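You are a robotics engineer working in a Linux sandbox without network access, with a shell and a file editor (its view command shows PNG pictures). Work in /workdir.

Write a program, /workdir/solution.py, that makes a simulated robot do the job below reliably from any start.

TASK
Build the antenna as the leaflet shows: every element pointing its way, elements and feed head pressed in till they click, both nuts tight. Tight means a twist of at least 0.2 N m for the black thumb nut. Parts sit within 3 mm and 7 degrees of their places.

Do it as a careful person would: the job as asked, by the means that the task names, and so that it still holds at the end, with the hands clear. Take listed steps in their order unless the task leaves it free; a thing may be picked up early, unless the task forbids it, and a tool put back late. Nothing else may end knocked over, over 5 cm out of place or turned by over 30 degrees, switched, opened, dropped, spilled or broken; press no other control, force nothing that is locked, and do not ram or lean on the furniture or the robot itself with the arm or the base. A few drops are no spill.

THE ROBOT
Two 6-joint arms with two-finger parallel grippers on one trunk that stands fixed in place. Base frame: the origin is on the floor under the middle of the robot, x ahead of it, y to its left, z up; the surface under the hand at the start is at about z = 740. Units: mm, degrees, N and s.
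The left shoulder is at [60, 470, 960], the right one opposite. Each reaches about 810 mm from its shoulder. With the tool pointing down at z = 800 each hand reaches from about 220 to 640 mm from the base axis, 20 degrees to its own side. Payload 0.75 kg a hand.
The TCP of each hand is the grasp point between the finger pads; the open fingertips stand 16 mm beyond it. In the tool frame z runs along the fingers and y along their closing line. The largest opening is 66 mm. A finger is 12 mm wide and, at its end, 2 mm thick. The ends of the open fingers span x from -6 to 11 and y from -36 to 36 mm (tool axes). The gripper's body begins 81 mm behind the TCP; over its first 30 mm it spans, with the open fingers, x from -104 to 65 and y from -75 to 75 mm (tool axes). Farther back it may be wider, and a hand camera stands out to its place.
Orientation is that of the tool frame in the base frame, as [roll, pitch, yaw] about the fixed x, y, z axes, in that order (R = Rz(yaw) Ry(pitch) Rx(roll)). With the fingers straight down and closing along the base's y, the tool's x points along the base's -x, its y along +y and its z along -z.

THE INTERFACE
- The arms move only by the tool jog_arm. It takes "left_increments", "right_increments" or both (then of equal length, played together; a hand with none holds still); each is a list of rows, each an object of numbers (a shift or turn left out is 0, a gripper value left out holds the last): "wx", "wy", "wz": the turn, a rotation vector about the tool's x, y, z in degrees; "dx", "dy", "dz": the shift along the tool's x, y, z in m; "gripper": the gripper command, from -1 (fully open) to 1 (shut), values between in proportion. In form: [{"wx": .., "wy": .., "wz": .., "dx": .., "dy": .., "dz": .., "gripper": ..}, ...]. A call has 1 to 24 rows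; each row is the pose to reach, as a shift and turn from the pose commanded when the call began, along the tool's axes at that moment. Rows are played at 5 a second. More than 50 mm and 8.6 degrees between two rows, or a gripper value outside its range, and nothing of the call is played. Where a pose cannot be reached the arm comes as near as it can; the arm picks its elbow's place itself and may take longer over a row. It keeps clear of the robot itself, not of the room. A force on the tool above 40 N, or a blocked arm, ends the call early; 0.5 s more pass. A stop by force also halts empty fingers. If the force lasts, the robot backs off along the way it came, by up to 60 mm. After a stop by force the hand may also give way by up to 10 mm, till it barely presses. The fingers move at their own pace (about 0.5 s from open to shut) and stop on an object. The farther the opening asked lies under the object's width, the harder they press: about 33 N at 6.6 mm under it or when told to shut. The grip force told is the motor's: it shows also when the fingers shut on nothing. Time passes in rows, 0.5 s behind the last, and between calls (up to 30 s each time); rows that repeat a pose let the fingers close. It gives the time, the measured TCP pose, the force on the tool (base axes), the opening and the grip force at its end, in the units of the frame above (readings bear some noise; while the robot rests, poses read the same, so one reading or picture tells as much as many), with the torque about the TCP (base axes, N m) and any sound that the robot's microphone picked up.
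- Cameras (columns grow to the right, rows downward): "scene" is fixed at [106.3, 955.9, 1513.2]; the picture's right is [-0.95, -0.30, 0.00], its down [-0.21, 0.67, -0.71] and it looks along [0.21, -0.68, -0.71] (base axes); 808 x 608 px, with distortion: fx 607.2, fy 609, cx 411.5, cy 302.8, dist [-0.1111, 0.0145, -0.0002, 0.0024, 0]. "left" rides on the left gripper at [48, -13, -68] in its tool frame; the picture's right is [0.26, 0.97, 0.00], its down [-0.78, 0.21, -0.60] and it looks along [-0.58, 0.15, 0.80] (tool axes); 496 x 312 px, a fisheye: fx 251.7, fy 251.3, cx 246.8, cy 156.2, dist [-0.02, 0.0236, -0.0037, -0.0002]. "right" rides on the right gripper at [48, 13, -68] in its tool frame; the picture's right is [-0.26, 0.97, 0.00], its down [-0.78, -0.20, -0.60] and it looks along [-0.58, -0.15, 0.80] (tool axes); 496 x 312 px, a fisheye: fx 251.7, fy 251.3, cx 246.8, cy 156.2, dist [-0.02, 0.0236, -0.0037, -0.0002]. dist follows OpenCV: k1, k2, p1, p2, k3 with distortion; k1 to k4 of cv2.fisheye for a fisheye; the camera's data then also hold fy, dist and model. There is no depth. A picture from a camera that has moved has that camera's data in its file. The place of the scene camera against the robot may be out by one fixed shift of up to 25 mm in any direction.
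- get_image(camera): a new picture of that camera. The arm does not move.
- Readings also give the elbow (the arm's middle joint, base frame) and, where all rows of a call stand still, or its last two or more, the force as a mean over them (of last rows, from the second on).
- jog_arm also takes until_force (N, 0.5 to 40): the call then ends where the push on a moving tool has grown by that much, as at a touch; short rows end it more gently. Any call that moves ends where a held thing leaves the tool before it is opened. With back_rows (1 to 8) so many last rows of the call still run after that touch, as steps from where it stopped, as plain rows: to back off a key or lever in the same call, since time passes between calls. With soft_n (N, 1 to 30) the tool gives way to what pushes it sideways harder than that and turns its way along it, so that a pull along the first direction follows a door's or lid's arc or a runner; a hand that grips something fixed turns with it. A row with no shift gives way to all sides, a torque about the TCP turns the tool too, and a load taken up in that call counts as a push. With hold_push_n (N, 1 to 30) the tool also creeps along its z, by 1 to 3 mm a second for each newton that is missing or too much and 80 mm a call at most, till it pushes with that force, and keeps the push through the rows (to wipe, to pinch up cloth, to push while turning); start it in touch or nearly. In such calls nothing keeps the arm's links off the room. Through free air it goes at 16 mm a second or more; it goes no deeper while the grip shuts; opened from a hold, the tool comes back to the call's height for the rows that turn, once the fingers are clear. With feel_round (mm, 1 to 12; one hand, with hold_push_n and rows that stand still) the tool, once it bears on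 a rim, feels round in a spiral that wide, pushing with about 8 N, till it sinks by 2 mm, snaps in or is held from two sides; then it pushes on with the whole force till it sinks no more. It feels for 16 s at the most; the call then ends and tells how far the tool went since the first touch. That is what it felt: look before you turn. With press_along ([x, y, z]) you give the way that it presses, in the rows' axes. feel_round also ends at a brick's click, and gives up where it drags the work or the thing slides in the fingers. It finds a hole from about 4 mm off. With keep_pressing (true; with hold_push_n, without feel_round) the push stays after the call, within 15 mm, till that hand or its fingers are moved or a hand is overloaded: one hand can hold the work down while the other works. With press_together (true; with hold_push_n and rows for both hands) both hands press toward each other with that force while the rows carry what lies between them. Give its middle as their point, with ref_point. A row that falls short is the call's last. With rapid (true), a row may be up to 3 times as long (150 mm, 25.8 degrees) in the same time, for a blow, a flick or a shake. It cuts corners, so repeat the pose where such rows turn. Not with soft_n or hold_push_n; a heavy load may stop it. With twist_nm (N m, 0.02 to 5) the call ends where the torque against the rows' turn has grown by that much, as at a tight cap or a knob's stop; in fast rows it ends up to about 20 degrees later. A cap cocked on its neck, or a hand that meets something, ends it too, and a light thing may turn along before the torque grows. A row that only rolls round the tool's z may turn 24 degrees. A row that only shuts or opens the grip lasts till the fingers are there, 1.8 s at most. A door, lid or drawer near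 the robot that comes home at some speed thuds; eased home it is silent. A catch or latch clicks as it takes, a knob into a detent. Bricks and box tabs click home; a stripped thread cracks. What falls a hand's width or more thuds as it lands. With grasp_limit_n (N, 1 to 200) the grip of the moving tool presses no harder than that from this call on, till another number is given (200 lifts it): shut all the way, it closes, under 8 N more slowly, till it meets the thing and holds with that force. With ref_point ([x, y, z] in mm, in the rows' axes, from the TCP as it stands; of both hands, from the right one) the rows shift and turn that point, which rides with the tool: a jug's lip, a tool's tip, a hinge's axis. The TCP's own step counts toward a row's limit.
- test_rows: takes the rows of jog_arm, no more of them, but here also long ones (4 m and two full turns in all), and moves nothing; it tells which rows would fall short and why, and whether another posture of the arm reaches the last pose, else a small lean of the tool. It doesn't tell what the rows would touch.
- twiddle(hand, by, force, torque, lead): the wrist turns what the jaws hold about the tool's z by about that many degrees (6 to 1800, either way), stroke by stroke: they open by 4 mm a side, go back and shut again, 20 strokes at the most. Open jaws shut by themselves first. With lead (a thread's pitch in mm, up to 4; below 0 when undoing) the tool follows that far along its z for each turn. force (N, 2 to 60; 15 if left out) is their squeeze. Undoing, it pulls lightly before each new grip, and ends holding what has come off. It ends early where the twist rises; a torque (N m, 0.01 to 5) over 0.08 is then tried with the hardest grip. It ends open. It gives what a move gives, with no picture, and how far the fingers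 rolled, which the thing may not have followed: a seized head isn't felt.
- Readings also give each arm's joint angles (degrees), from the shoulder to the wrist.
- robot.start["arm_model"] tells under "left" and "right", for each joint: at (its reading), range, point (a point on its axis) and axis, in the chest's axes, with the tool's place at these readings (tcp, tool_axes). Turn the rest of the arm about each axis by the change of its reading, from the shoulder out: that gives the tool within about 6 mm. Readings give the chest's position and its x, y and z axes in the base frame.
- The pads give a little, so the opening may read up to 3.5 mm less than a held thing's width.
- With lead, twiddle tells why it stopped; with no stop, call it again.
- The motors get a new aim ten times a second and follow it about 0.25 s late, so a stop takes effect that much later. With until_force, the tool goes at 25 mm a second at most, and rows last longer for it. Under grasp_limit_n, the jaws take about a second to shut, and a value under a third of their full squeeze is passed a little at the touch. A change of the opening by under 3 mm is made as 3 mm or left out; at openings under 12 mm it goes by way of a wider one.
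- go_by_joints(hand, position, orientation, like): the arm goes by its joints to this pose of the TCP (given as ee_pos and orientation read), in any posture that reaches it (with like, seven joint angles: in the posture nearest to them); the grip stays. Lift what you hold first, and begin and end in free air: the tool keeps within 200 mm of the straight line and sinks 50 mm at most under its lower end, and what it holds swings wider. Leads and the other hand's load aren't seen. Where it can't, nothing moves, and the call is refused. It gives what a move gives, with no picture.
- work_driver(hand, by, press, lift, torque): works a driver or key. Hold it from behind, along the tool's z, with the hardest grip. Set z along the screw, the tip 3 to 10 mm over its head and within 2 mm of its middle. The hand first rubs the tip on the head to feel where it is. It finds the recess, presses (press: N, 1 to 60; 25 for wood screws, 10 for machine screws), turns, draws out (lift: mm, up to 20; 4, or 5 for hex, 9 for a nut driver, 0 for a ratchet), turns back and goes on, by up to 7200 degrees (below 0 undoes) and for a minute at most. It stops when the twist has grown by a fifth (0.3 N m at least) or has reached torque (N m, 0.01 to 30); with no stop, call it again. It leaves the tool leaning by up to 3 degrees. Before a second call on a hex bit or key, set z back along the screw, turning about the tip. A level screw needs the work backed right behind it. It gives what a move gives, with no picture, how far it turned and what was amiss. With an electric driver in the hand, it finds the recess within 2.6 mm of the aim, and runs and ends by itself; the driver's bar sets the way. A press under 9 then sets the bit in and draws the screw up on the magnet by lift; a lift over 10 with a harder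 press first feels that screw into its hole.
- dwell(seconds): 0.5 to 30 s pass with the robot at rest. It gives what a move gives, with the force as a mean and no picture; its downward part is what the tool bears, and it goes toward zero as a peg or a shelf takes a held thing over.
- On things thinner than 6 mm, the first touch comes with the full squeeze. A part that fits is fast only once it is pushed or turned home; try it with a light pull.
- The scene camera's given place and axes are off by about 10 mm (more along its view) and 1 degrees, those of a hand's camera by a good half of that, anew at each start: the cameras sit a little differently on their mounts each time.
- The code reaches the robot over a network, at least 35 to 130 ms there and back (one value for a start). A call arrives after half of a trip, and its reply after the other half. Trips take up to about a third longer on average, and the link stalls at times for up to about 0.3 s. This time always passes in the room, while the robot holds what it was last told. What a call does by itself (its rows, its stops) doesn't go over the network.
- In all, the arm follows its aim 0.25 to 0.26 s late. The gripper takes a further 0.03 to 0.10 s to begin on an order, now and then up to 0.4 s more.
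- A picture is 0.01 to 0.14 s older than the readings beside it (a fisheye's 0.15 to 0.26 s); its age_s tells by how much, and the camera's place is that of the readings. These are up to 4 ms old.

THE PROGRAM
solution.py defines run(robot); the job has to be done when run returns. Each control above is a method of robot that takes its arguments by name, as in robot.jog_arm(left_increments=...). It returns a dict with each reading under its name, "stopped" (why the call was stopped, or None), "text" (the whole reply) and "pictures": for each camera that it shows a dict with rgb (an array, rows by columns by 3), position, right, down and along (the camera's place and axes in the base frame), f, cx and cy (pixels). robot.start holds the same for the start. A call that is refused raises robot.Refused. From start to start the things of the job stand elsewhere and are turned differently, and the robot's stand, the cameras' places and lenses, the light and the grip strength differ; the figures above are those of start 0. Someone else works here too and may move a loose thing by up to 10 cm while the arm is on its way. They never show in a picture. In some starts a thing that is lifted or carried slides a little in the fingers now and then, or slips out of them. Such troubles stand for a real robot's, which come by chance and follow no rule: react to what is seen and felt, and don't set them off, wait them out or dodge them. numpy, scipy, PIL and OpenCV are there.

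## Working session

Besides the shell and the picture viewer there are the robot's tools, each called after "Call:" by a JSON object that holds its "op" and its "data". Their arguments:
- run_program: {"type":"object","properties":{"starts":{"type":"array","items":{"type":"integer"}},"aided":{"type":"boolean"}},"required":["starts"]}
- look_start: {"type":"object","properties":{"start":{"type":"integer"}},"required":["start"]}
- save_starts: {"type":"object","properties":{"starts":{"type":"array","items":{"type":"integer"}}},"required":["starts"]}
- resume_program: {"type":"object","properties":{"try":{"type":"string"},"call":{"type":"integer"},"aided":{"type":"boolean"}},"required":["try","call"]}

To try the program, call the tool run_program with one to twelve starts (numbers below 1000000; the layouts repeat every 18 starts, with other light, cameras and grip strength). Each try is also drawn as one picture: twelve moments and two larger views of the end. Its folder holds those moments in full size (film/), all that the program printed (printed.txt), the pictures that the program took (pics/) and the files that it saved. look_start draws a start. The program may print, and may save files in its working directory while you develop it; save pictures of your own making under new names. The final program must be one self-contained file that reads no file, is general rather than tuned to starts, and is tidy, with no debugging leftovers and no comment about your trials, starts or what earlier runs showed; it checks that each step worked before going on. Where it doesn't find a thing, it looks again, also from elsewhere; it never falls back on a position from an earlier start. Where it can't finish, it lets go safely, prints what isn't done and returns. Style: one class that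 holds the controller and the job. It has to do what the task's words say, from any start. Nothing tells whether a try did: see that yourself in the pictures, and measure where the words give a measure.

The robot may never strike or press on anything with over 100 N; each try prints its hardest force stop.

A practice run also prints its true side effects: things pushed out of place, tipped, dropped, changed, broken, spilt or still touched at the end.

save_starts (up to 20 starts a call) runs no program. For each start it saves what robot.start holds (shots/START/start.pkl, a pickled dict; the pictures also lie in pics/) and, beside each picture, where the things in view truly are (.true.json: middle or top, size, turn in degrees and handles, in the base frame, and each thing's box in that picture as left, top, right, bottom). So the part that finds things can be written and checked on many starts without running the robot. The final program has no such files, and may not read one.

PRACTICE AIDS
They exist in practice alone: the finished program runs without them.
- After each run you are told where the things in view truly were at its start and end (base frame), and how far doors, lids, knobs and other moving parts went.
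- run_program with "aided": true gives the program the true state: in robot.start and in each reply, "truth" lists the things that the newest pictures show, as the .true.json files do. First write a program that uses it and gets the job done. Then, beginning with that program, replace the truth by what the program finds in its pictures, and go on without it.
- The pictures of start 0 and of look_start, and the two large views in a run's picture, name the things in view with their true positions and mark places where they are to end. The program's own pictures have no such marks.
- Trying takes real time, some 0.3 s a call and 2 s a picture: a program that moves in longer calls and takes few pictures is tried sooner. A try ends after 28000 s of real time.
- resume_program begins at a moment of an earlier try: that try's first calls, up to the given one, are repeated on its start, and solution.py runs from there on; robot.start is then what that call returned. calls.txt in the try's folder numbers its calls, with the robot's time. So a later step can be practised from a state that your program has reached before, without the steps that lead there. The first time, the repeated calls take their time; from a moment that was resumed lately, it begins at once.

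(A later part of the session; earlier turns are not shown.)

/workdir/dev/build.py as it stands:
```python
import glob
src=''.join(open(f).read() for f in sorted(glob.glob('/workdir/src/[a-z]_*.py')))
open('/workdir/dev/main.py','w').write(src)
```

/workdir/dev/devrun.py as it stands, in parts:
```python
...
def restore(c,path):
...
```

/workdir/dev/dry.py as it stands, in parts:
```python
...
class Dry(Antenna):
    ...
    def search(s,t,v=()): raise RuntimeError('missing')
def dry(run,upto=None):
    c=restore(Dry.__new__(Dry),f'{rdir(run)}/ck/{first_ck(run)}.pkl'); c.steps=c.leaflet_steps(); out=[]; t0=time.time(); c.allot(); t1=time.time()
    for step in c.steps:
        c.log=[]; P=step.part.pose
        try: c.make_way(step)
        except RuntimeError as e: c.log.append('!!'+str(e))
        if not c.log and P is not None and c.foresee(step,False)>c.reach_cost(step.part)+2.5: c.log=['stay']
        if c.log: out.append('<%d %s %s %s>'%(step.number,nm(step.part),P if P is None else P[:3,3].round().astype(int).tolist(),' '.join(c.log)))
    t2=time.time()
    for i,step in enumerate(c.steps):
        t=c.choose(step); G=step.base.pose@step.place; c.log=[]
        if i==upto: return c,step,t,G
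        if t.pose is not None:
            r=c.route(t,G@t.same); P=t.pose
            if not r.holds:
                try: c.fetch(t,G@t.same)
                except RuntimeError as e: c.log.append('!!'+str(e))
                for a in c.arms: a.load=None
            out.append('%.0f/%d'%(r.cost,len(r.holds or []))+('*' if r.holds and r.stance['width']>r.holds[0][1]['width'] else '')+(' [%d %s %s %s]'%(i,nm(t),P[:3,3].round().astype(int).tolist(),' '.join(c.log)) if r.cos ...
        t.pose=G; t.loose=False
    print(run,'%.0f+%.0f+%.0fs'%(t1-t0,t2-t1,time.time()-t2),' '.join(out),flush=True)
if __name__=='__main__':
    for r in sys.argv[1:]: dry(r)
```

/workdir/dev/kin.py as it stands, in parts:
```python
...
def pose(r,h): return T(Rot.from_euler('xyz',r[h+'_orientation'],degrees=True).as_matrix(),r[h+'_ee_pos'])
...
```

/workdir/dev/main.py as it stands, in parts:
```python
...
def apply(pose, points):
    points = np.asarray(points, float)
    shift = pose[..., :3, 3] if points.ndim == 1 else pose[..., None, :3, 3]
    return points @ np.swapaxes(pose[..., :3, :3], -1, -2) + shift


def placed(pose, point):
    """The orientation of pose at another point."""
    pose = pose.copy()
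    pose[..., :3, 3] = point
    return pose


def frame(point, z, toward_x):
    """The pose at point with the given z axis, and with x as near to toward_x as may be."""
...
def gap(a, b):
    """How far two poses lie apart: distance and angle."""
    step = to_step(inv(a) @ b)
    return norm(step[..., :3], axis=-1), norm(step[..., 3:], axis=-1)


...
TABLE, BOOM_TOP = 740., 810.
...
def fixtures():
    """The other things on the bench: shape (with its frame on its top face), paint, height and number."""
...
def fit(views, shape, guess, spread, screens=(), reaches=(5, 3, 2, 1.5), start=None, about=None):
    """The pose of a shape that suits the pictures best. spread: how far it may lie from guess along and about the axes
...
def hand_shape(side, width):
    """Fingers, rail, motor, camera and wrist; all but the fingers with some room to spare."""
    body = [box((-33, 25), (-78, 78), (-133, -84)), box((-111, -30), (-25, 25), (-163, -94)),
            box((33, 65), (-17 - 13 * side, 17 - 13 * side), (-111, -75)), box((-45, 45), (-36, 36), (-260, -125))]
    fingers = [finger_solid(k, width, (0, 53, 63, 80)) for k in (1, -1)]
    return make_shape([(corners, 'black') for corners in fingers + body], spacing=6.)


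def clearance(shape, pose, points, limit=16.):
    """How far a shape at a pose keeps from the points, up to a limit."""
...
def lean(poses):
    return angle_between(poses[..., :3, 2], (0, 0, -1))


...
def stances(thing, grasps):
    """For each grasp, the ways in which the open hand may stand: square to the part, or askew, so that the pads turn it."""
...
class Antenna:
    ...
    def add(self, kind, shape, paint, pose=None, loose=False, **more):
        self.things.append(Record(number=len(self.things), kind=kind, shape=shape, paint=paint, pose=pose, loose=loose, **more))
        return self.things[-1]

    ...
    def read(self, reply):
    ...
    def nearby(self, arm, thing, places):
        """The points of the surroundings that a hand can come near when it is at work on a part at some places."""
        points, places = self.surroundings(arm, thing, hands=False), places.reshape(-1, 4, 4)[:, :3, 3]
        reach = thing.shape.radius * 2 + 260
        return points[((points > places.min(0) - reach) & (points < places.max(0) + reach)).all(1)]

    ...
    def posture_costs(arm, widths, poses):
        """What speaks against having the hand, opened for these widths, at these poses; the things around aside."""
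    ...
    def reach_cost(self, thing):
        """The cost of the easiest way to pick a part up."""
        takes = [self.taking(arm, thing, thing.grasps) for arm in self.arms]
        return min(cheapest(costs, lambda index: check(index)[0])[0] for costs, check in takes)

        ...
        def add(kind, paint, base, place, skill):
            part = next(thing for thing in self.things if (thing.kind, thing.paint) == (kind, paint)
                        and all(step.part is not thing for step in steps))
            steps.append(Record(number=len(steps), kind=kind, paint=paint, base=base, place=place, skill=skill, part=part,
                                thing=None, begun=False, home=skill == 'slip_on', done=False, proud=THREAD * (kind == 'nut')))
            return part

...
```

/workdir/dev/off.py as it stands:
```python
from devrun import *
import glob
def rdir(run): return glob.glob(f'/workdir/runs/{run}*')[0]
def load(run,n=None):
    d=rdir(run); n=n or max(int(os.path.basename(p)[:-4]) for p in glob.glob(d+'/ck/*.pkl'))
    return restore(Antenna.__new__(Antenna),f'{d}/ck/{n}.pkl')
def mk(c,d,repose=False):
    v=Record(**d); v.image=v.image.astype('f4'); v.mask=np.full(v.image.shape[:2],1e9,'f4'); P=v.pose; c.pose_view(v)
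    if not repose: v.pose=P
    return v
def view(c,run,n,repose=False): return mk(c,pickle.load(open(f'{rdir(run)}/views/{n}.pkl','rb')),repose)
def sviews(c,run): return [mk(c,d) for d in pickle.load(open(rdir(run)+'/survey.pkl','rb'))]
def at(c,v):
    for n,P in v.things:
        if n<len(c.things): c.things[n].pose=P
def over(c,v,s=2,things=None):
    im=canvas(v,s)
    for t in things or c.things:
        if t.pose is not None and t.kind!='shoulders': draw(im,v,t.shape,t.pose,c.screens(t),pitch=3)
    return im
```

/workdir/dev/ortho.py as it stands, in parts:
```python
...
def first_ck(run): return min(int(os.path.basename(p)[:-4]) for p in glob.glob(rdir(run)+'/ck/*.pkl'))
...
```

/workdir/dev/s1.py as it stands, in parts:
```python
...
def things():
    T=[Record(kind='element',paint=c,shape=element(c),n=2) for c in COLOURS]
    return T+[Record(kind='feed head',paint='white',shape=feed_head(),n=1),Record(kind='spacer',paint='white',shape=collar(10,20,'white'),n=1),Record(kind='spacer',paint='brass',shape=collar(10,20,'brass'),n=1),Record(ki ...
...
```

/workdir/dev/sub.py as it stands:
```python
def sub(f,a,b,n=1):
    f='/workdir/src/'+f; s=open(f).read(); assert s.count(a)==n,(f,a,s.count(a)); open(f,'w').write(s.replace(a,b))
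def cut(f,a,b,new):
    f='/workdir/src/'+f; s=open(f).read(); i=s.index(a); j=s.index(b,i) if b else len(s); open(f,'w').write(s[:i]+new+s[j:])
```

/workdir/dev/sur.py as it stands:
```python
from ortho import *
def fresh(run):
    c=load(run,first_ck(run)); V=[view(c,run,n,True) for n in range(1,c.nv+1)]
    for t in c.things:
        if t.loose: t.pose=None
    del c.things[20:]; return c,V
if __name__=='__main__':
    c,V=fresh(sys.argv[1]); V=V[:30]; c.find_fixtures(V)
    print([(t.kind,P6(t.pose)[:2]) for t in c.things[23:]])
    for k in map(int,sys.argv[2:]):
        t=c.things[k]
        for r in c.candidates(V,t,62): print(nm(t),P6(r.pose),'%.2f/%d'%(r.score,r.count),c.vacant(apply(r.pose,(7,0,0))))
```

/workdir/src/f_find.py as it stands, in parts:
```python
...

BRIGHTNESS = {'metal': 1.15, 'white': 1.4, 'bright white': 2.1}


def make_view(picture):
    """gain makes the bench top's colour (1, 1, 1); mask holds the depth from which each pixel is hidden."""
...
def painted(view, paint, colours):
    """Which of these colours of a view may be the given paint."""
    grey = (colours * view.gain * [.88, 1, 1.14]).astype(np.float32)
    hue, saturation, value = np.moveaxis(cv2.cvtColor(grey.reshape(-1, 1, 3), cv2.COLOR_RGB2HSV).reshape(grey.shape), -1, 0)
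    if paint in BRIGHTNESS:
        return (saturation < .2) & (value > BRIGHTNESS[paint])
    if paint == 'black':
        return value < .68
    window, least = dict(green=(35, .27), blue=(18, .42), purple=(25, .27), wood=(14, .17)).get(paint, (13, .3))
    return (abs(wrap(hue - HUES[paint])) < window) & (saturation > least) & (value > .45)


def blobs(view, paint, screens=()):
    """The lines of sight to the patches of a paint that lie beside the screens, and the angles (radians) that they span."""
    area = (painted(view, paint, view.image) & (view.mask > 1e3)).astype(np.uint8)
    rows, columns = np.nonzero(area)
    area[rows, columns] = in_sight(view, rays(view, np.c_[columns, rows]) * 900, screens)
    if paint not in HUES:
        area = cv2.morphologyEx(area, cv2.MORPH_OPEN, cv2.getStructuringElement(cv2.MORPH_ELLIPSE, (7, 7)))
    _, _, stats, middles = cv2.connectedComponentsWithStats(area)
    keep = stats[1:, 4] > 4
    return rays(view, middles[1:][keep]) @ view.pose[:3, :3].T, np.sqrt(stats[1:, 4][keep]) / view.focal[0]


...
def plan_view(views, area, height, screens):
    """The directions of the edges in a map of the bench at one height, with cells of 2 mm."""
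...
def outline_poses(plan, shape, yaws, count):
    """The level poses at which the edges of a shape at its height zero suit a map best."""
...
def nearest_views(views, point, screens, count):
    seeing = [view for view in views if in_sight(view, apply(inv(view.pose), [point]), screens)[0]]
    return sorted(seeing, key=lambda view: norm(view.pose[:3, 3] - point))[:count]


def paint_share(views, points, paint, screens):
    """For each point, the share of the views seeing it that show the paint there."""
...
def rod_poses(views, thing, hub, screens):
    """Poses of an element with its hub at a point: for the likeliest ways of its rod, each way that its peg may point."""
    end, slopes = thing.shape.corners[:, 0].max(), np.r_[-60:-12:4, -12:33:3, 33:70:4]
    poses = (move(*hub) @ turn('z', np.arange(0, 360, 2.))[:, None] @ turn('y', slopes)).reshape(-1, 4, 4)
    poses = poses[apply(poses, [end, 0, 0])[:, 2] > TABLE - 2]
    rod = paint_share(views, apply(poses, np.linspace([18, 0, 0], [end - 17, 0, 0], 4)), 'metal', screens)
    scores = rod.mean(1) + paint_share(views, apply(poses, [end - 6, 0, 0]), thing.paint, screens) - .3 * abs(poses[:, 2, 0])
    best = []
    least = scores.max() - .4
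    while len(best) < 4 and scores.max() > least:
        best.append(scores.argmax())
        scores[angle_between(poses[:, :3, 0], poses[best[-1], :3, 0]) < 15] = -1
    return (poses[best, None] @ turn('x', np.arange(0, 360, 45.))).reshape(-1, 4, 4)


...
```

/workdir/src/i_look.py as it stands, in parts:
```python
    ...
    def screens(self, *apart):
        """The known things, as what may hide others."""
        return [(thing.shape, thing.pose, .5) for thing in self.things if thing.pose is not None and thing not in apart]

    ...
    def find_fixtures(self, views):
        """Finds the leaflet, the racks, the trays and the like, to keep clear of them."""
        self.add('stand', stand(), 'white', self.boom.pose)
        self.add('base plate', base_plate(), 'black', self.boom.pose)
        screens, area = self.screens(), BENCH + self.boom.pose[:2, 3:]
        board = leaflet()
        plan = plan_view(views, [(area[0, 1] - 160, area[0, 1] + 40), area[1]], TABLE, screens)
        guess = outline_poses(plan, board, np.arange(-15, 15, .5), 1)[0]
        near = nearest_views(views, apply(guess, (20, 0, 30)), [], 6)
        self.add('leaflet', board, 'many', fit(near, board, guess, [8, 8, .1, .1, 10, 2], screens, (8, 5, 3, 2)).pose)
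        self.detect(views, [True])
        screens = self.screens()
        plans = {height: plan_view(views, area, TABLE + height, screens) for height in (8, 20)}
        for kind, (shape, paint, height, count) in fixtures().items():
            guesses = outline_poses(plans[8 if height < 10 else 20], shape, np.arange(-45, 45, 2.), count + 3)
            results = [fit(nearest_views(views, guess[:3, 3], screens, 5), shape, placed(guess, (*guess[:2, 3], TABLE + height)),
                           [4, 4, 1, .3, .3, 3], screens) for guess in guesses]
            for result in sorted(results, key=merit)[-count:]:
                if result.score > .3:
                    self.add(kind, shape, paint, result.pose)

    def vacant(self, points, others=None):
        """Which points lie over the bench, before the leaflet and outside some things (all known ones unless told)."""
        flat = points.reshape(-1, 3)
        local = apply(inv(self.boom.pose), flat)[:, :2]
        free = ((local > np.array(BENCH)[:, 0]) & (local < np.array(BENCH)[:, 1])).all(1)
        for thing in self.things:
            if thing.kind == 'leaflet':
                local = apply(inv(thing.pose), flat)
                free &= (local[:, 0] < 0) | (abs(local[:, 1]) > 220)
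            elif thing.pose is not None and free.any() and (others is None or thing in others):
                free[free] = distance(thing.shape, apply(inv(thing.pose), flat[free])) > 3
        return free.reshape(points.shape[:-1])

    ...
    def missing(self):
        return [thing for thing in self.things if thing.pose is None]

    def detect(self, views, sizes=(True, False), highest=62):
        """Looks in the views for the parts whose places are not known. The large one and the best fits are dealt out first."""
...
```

```bash
cd /workdir/dev; export OMP_NUM_THREADS=1 OPENBLAS_NUM_THREADS=1; cat > ed.py <<'EOF'
from sub import *
sub('f_find.py',"BRIGHTNESS = {'metal': 1.15, 'white': 1.4, 'bright white': 2.1}\n","""BRIGHTNESS = {'metal': 1.15, 'white': 1.4, 'bright white': 2.1}
TINTS = dict(red=(-14, 13, .3), orange=(14, 41, .3), brass=(32, 60, .33), wood=(26, 54, .17), yellow=(47, 86, .22),
             green=(100, 170, .27), blue=(199, 235, .42), purple=(241, 293, .27))     # hues from and to, least saturation
""")
cut('f_find.py',"    window, least = dict(green","\n\ndef blobs","""    low, high, least = TINTS[paint]
    return ((hue - low) % 360 < high - low) & (saturation > least) & (value > .45)
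""")
sub('f_find.py',"""    rod = paint_share(views, apply(poses, np.linspace([18, 0, 0], [end - 17, 0, 0], 4)), 'metal', screens)
    scores = rod.mean(1) + paint_share(views, apply(poses, [end - 6, 0, 0]), thing.paint, screens) - .3 * abs(poses[:, 2, 0])
    best = []
""","""    left, rod, right = (paint_share(views, apply(poses, np.linspace([18, y, 0], [end - 17, y, 0], 4)), 'metal', screens).mean(1)
                        for y in (11, 0, -11))
    cap = paint_share(views, apply(poses, [end - 6, 0, 0]), thing.paint, screens)
    scores, best = rod - (left + right) / 4 + cap - .3 * abs(poses[:, 2, 0]), []
""")
cut('i_look.py',"        screens = self.screens()\n        plans =","    def vacant","""        screens, upper = self.screens(), next(thing for thing in self.things if thing.kind == 'upper boom')
        plans = {height: plan_view(views, area, TABLE + height, screens) for height in (8, 20)}
        for kind, (shape, paint, height, count) in fixtures().items():
            guesses = outline_poses(plans[8 if height < 10 else 20], shape, np.arange(-45, 45, 2.), count + 5)
            if kind == 'rest' and upper.pose is not None:
                guesses += [frame(apply(upper.pose, upper.shape.middle + [0, y, 0]), (0, 0, 1), np.cross(upper.pose[:3, 1], (0, 0, 1)))
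                            for y in range(-60, 61, 8)]
            finds, top = [], shape.cloud[shape.cloud[:, 2] > -.1]
            for guess in guesses:
                near = nearest_views(views, guess[:3, 3], [], 5)
                result = fit(near, shape, placed(guess, (*guess[:2, 3], TABLE + height)), [4, 4, 1, .3, .3, 3], screens)
                shares = paint_share(near, apply(result.pose, top), paint, screens)
                finds += [result] * int(result.score > .3 and (shares > .6).sum() > (shares < .2).sum())
            taken = []
            for result in sorted(finds, key=merit, reverse=True):
                if len(taken) < count and self.vacant(result.pose[:3, 3], taken):
                    taken.append(self.add(kind, shape, paint, result.pose))

""")
EOF
python3 ed.py && python3 build.py; cat > redo.py <<'EOF'
from sur import *
for run in sys.argv[1:]:
    c,V=fresh(run); old=load(run,first_ck(run)); t0=time.time(); c.find_fixtures(V[:30]); c.detect(V[:30]); m=[nm(t) for t in c.missing()]
    if m: c.detect(V)
    out=[]
    for t in c.things[2:20]:
        if t.pose is None: out.append(nm(t)+' missing'); continue
        d=[[x.min() for x in gap(o.pose@t.same,t.pose)] for o in old.things[2:20] if o.pose is not None and (o.kind,o.paint)==(t.kind,t.paint)]; d=min(d,default=(99,99))
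        if d[0]>2.5 or d[1]>12: out.append((nm(t),P6(t.pose),np.round(d).tolist()))
    print(run,'%.0fs'%(time.time()-t0),m,[t.kind[:2]+str((t.pose[:2,3]-c.boom.pose[:2,3]).round().astype(int).tolist()) for t in c.things[23:]],out,flush=True)
    os.makedirs('/workdir/cache/sv',exist_ok=True); pickle.dump([(t.kind,t.paint,t.pose) for t in c.things],open(f'/workdir/cache/sv/{run}.pkl','wb'))
EOF
(python3 redo.py 028_start{0,1,2,3,5,6,7,8} 032_start4 > /tmp/a.txt &  python3 redo.py 032_start{9,10,11,12,13,14,15,16,17} > /tmp/b.txt; wait); cat /tmp/a.txt /tmp/b.txt | sed "s/'//g"
```

```text
028_start0 27s [] [ra[-6, 161], ra[33, -492], ho[-119, -314], tr[-195, 135], tr[-209, -500], re[-181, -191]] []
028_start1 27s [] [ra[-3, -490], ra[-6, 161], ho[-119, -314], tr[-193, -480], tr[-195, 135], re[-183, -184]] []
028_start2 26s [] [ra[-50, -441], ra[26, 144], ho[-122, -313], tr[-194, 137], tr[-197, -479], re[-201, -193]] []
028_start3 27s [] [ra[-90, 142], ra[-4, -489], ho[-119, -314], tr[-195, 135], tr[-194, -479], re[-204, -186]] []
028_start5 24s [] [ra[-6, 161], ra[-5, -489], ho[-119, -314], tr[-195, 135], tr[-138, -558], re[-213, -258]] []
028_start6 28s [] [ra[-6, 161], ra[83, -483], ho[-119, -314], tr[-146, -446], tr[-195, 135], re[-210, -142]] []
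028_start7 27s [] [ra[-34, -515], ra[-4, 161], ho[-122, -313], tr[-198, -477], tr[-103, 159], re[-220, -194]] []
028_start8 26s [] [ra[-5, 161], ra[-7, -489], ho[-121, -314], tr[-194, 136], tr[-196, -478], re[-201, -193]] [(yellow element7, [497.7, -273.2, 750.7, -90.0, 2.9, -45.9], [0.0, 180.0]), (white feed head19, [250.2, 206.1, 750.9, 90.0, 0.0, -2.1], [7.0, 180.0])]
032_start4 25s [] [ra[-6, 161], ra[-3, -489], ho[-118, -315], tr[-203, 150], tr[-192, -481], re[-200, -201]] [(yellow element7, [458.5, -172.4, 773.1, 0.0, 4.0, 0.2], [432.0, 103.0]), (brass spacer14, [190.1, 459.2, 749.8, 90.0, 0.0, 90.0], [687.0, 7.0])]
032_start9 35s [white feed head19] [ra[-5, 161], ra[17, -498], ho[-120, -314], tr[-195, 136], tr[-180, -473], re[-186, -170]] []
032_start10 24s [] [ra[-6, 160], ra[-4, -489], ho[-120, -314], tr[-196, 135], tr[-194, -479], re[-199, -194]] []
032_start11 28s [] [ra[-12, -489], ra[-5, 179], ho[-124, -313], tr[-193, 139], tr[-205, -477], re[-209, -195]] []
032_start12 30s [green element9, white spacer15] [ra[-4, 160], ra[115, -427], ho[-123, -313], tr[-194, 137], tr[-198, -478], re[-200, -183]] []
032_start13 29s [] [ra[23, -471], ra[-5, 162], ho[-121, -314], tr[-195, 137], tr[-196, -479], re[-181, -166]] []
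032_start14 26s [] [ra[-4, 161], ra[-7, -489], ho[-121, -314], tr[-194, 136], tr[-197, -479], re[-222, -152]] []
032_start15 29s [white feed head19] [ra[-6, 161], ra[-4, -489], ho[-119, -314], tr[-196, 135], tr[-195, -479], re[-198, -194]] []
032_start16 27s [] [ra[-5, -489], ra[-5, 161], ho[-120, -314], tr[-195, 136], tr[-195, -479], re[-193, -156]] []
032_start17 26s [] [ra[-5, 161], ra[-7, -489], ho[-121, -314], tr[-195, 136], tr[-197, -478], re[-201, -194]] []
```

```bash
cd /workdir/dev; export OMP_NUM_THREADS=1 OPENBLAS_NUM_THREADS=1; python3 - <<'EOF'
s=open('dry.py').read()
s=s.replace("def dry(run,upto=None):\n    c=restore(Dry.__new__(Dry),f'{rdir(run)}/ck/{first_ck(run)}.pkl');","""def runof(k): return ('028' if k<9 and k!=4 else '032')+f'_start{k}'
def setup(run):
    c=restore(Dry.__new__(Dry),f'{rdir(run)}/ck/{first_ck(run)}.pkl'); S=pickle.load(open(f'/workdir/cache/sv/{run}.pkl','rb')); del c.things[23:]
    for t,(k,p,P) in zip(c.things,S): t.pose=P
    for k,p,P in S[23:]: c.add(k,fixtures()[k][0],p,P)
    return c
def dry(run,upto=None):
    c=setup(run);""")
s=s.replace("for r in sys.argv[1:]: dry(r)","for r in sys.argv[1:]: dry(runof(int(r)))")
open('dry.py','w').write(s)
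EOF
(python3 dry.py 0 1 2 3 4 5 6 7 8 > /tmp/a.txt 2>&1 &  python3 dry.py 9 10 11 12 13 14 15 16 17 > /tmp/b.txt 2>&1; wait); cat /tmp/a.txt /tmp/b.txt | sed "s/ element/ e/g; s/, /,/g"
```

```text
Still running in the background as job /tmp/bash_jobs.1000/81fe4ba347b6 (pid 8266).
```

```bash
cat /tmp/bash_jobs.1000/81fe4ba347b6/stdout
```

```text
028_start0 18+31+7s <4 blue e10 [564,292,750] pl4 L[579,603]> <5 purple e13 [596,48,750] pl*41 L[325,590]> <17 white feed head19 [358,150,751] pl0 L[550,565]> 24/3 22/3 29/3 14/2 21/3 26/3 1/1 1/1 0/1 10/1 5/1 12/2 17/2 27/3 22/3 13/2 24/3 9/1
028_start1 15+22+7s <6 brass spacer14 [584,425,750] pl0 L[320,17]> <7 white spacer15 [567,347,750] pl0 L[365,217]> <17 white feed head19 [523,255,751] pl15 L[321,-33]> 24/3 24/3 22/3 21/3 31/3 30/3 0/1 8/1 5/1 9/1 13/1 27/3 22/3 18/2 17/2 12/2 24/3 11/2
028_start2 12+22+7s <4 blue e11 [607,308,749] pl18 L[354,124]> <8 many upper boom16 [600,187,767] stay> <17 white feed head19 [360,334,751] pl0 L[326,262]> 27/3 2/1 31/3 11/2 16/2 25/3 0/1 2/1 32/3 3/1 4/1 10/2 5/1 31/3 21/3 15/2 30/2 19/2
028_start3 12+27+6s <6 brass spacer14 [328,231,750] pl0 L[372,117]> <13 yellow e6 [589,7,750] pl44 L[495,533]> <17 white feed head19 [420,311,773] pl45 L[328,-84]> 25/3 21/3 22/3 22/3 15/2 19/2 2/1 3/1 20/2 3/1 5/1 14/2 12/2 22/3 13/2 22/3 11/1 7/1
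032_start4 18+12+11s <7 white spacer15 [342,221,750] pl0 L[317,116]> 29/3 13/2 22/3 29/3 14/2 25/3 14/1 0/1 4/1 0/1 4/1 11/2 25/3 31/4 21/3 22/3 13/2 14/2
028_start5 14+49+6s <2 yellow e6 [603,377,750] pl3 L[322,596]> <4 blue e11 [332,181,751] stay> <13 yellow e7 [492,-23,751] pl34 L[519,570]> <17 white feed head19 [523,201,751] pl0 L[278,164]> 25/3 17/2 21/3 22/3 23/3 25/3 0/1 1/1 6/1 19/1 5/1 14/2 21/3 22/3 12/2 13/2 22/2 15/2
028_start6 30+68+13s <2 yellow e6 [519,349,750] pl12 L[381,0]> <4 blue e10 [498,131,751] pl*33 L[295,304]> <5 purple e12 [605,54,751] pl*39 L[558,440]> <12 orange e5 [556,241,750] pl13 L[481,670]> <14 green e8 [354,269,750] pl3 L[383,380]> <17 white feed head19 [538,283,751] pl0 L[324,116]> 24/3 22/3 13/2 21/2 23/3 25/3 1/1 3/1 10/1* 11/1 4/1 33/4 22/3 10/2 21/3 22/3 25/3 11/1
028_start7 17+12+6s <9 black nut18 [366,65,749] pl0 L[276,112]> <12 orange e4 [573,68,750] pl23 L[299,166]> 20/2 22/3 1/1 22/3 15/2 19/2 3/1 6/1 5/1 0/1 0/1 1/1 17/2 12/2 14/1 15/2 19/2 26/2*
028_start8 18+42+76s <2 yellow e6 [423,280,750] pl2 L[394,279]> <3 green e9 [584,118,750] pl19 L[580,385]> <5 purple e12 [628,225,750] pl5 L[401,495]> <7 white spacer15 [452,74,750] pl0 L[427,363]> <9 black nut17 [644,-74,749] pr45 L[380,-137]> 25/3 20/2 22/3 22/3 23/3 25/3 0/1 5/1 0/1 11/1 4/1 30/4 12/2 12/2 22/3 70/0 [15 blue e10 [536,-6,759] !!the blue e cannot be brought to its place] 28/2 23/2
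032_start9 19+49+5s <4 blue e11 [377,246,750] pl2 L[331,234]> <7 white spacer15 [366,333,750] pl0 L[556,516]> <14 green e9 [573,450,749] pl3 L[583,593]> <15 blue e10 [595,279,750] pl4 L[376,597]> <17 white feed head19 [567,392,751] pl15 L[331,-34]> 25/3 22/3 22/3 27/3 23/3 25/3 1/1 0/1 1/1 0/1 1/1 8/1 4/1 20/2 22/3 21/3 14/2 10/1
032_start10 12+24+10s <3 green e8 [397,467,751] pl4 L[355,286]> <5 purple e12 [608,484,750] pl9 L[383,39]> <10 black nut17 [453,317,748] pl0 L[428,64]> 32/3 23/3 24/3 22/3 13/2 22/2 0/1 0/1 1/1 12/2 1/1 21/3 29/3 70/0 [13 yellow e7 [570,7,750] !!the yellow e cannot be brought to its place] 13/2 22/3 23/3 23/3
032_start11 23+53+9s <1 orange e4 [616,183,749] pl15 L[302,58]> <2 yellow e6 [297,168,750] stay> <13 yellow e7 [538,-61,750] pr22 L[407,-340]> 25/2 17/2 22/3 21/3 6/1 30/3 2/1 5/1 4/1 70/0 [9 black nut18 [536,-132,748] pr15 L[324,11] pl0] 0/1 1/1 12/2 11/2 19/2 23/2 16/2 39/2*
032_start12 15+8+7s 24/3 8/1 26/3 23/3 24/3 25/3 0/1 4/1 2/1 70/0 [9 black nut18 [661,-92,747] pr45 L[377,61] pl0] 12/1 8/1 22/3 22/3 12/2 23/3 15/2 11/2
032_start13 17+43+7s <2 yellow e7 [442,459,750] pl3 L[407,17]> <4 blue e11 [572,284,750] pl4 L[395,689]> <11 red e2 [560,84,771] stay> <15 blue e10 [378,529,750] pl4 L[394,531]> <17 white feed head19 [445,156,751] pl0 L[381,260]> 30/3 21/2 20/2 25/3 21/3 33/3 0/1 3/1 0/1 0/1 4/1 11/1 22/3 26/3 22/3 21/3 23/3 8/1
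032_start14 16+30+5s <4 blue e10 [389,351,750] pl10 L[320,-7]> <5 purple e13 [577,363,751] pl6 L[557,534]> <14 green e8 [610,436,751] pl3 L[367,700]> <17 white feed head19 [549,285,751] pl0 L[320,61]> 25/3 22/3 22/3 26/3 12/2 25/3 0/1 2/1 7/1 3/1 12/1 9/1 12/2 46/2* [13 yellow e7 [636,-106,750] ] 22/3 22/3 13/2 12/2
032_start15 16+21+10s <2 yellow e6 [408,313,750] pl3 L[373,16]> <6 brass spacer14 [530,177,750] pl0 L[328,63]> <9 black nut17 [330,157,749] pl0 L[372,313]> 24/3 28/3 19/2 14/2 15/2 22/2 0/1 6/1 4/1 0/1 1/1 11/2 22/3 12/2 23/3 30/2 19/2 40/3*
032_start16 16+24+12s <2 yellow e7 [626,434,750] pl3 L[375,517]> <10 black nut18 [624,171,749] pl30 L[330,115]> <12 orange e4 [475,517,750] pl3 L[420,623]> <17 white feed head19 [391,351,751] pl0 L[375,315]> 24/3 23/3 22/3 22/3 23/3 25/3 3/1 1/1 4/1 70/0 [9 black nut17 [532,-204,748] pr15 L[375,15] pl0] 0/1 24/3 22/3 70/0 [13 yellow e6 [572,-22,749] !!the yellow e cannot be brought to its place] 13/2 24/3 15/2 10/1
032_start17 13+11+4s <5 purple e12 [384,391,750] pl5 L[398,273]> <9 black nut17 [454,310,749] pl8 L[374,13]> 28/3 31/3 22/3 16/2 24/3 25/3 3/1 1/1 2/1 1/1 2/1 22/3 27/3 11/2 1/1 22/3 13/2 11/2
```

```bash
cd /workdir/dev; export OMP_NUM_THREADS=1 OPENBLAS_NUM_THREADS=1; cat > why.py <<'EOF'
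from dry import *
def why(k,n):
    c=setup(runof(k)); t=c.things[n]; print(k,nm(t),P6(t.pose),'cap',apply(t.pose,(t.shape.corners[:,0].max(),0,0)).round(),'reach %.0f'%c.reach_cost(t),[(o.kind,o.pose[:2,3].round().tolist(),P6(o.pose)[5]) for o in c.things[2:] if o is not t and norm(o.pose[:2,3]-t.pose[:2,3])<130])
    for arm in c.arms:
        pts=c.nearby(arm,t,t.pose); W=stances(t,t.grasps); C=W['cost']+c.posture_costs(arm,W['width'],t.pose@W['pose']); idx=np.argwhere(np.isfinite(C)); R=[]
        for i,j in idx:
            g=W[i,j]; own=clearance(hand_shape(arm.side,round(g['width']+5)),g['pose'],t.shape.cloud,2)
            R.append((own,clearance(hand_shape(arm.side,round(g['width']+GAPE)),t.pose@g['pose'],pts,7),C[i,j],g['width'],t.grasps[i]['width'],lean(t.pose@g['pose']),j,g['pose'][0,3]))
        R=np.array(R).reshape(-1,8); print(' ',arm.name,len(R)); print(R[np.argsort(-np.minimum(R[:,0],R[:,1]))[:4]].round(1))
if __name__=='__main__':
    for a in sys.argv[1:]: why(*map(int,a.split(':')))
EOF
python3 why.py 8:10 10:7 16:6 14:7; python3 ortho.py 028_start8 028_start2
```

```text
8 blue element10 [536.0, -5.9, 758.9, -90.0, 11.6, 60.0] cap [571.  55. 744.] reach inf [('element', [522.0, -127.0], -0.1), ('spacer', [452.0, 74.0], 0.4), ('nut', [644.0, -74.0], 0.3)]
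  left 387
[[ 2.  -1.4 23.8 19.7  8.  33.3  1.  32.5]
 [ 2.  -1.5 10.2  8.   8.  43.8  0.  42.7]
 [ 2.  -1.6  9.5  8.   8.  43.8  0.  42.4]
 [ 0.7 -1.8 25.7 19.7  8.  50.8  1.  20.2]]
  right 125
[[-0.5 -0.3 10.8  8.   8.  50.8  0.  22.5]
 [ 1.4 -1.2 13.8  8.   8.  50.8  0.  30.2]
 [ 1.2 -1.7 12.6  8.   8.  50.8  0.  31.3]
 [-1.  -1.9 15.   8.   8.  50.8  0.  25.5]]
10 yellow element7 [569.8, 7.3, 749.7, -90.0, 2.3, 3.8] cap [674.  14. 745.] reach inf [('element', [571.0, 86.0], 90.1), ('rack', [503.0, 25.0], 0.2)]
  left 22
[[ 0.1  0.6 16.7  8.   8.  39.7  0.  21.1]
 [ 0.1  2.8 17.   8.   8.  39.7  0.  21.1]
 [-0.8  0.1 25.4 19.7  8.  44.7  1.  20.2]
 [ 0.1 -1.  29.6 19.7  8.  44.7  1.  31.3]]
  right 4
[[ 2.  -4.  24.5 33.  28.  42.7  2.   2.1]
 [ 2.  -4.  30.1 43.  28.  42.7  6.   2.1]
 [ 2.  -4.  26.9 33.  28.  42.7  2.   2.1]
 [ 2.  -4.  32.3 43.  28.  42.7  6.   2.1]]
16 yellow element6 [571.7, -22.0, 749.3, -90.0, 2.5, 49.4] cap [639.  57. 745.] reach inf [('rack', [495.0, -24.0], 0.0)]
  left 0
[]
  right 23
[[ 2.  -0.6 24.4 33.  28.  42.5  2.   2.1]
 [-0.7 -0.2 25.7 19.7  8.  44.5  2.  20.2]
 [ 2.  -0.7 23.8 33.  28.  42.5  1.   2.1]
 [-0.8 -0.2 14.6  8.   8.  42.5  0.  20.2]]
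14 yellow element7 [636.2, -105.9, 749.7, -90.0, 2.7, 37.9] cap [718. -42. 745.] reach 23 [('nut', [582.0, -120.0], 0.2)]
  left 0
[]
  right 23
[[ 2.   7.  22.5 33.  28.  42.3  1.   2.1]
 [ 2.   4.9 23.8 33.  28.  42.3  2.   2.1]
 [ 2.   7.  23.4 33.  28.  42.3  1.   2.1]
 [ 2.   2.3 23.9 33.  28.  42.3  2.   2.1]]
```

View /workdir/v/a.png

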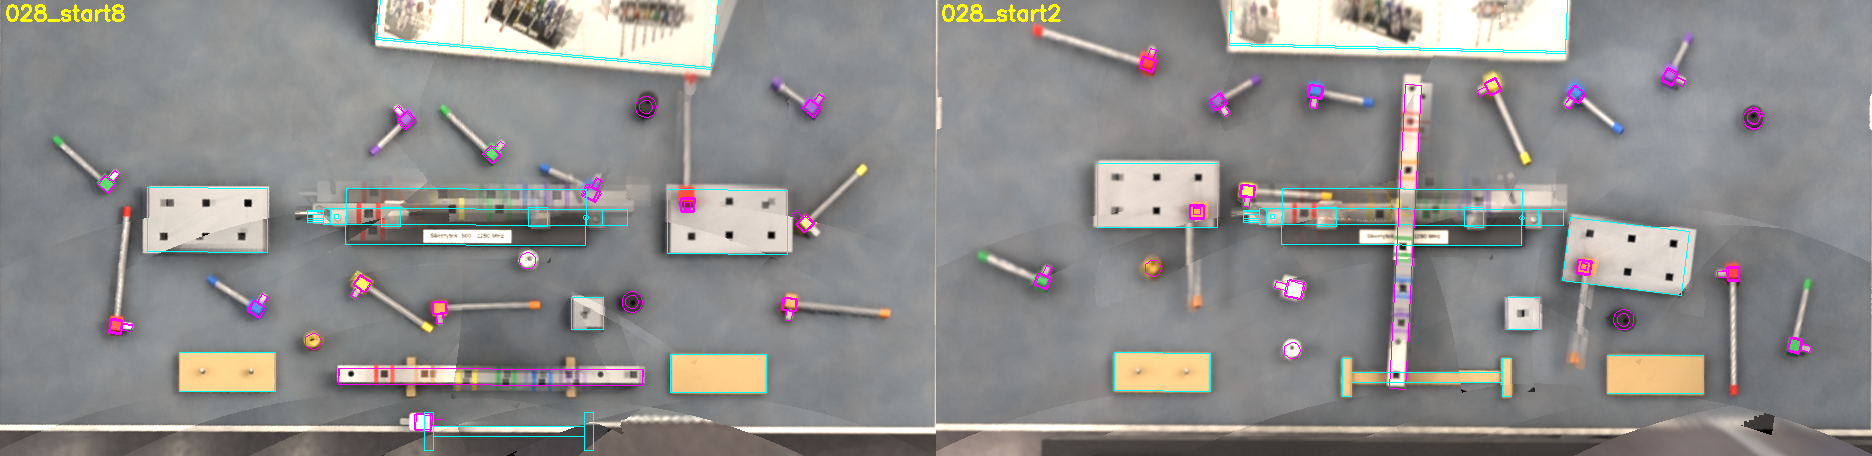

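```bash
cd /workdir; ls; wc -l src/*.py; cat solution.py; cat dev/t4.py; cat dev/stop.txt; ls runs | tail -30
```

```text
cache
dev
pics
runs
shots
solution.py
src
start0
v
    86 src/a_geo.py
    90 src/b_shape.py
   122 src/c_models.py
   145 src/d_see.py
    88 src/e_kin.py
   234 src/f_find.py
   181 src/g_plan.py
   195 src/h_ctl.py
   337 src/i_look.py
   122 src/j_route.py
   300 src/k_skill.py
   153 src/l_job.py
  2053 total
import sys; sys.path.insert(0,'/workdir/dev')
from t4 import run
from devrun import *
STOP=int(open('/workdir/dev/stop.txt').read())
def run(robot):
    c,resumed=begin(robot)
    try:
        if STOP==0: c.survey(); return
        c.steps=c.steps[:STOP]
        c.build()
    except Exception: say(traceback.format_exc())
0
024_start0
025_start0
025_start25
026_start0
027_start0
028_start0
028_start1
028_start2
028_start3
028_start4
028_start5
028_start6
028_start7
028_start8
029_start6
030_start0
030_start1
030_start3
030_start6
031_start0
032_start10
032_start11
032_start12
032_start13
032_start14
032_start15
032_start16
032_start17
032_start4
032_start9
```

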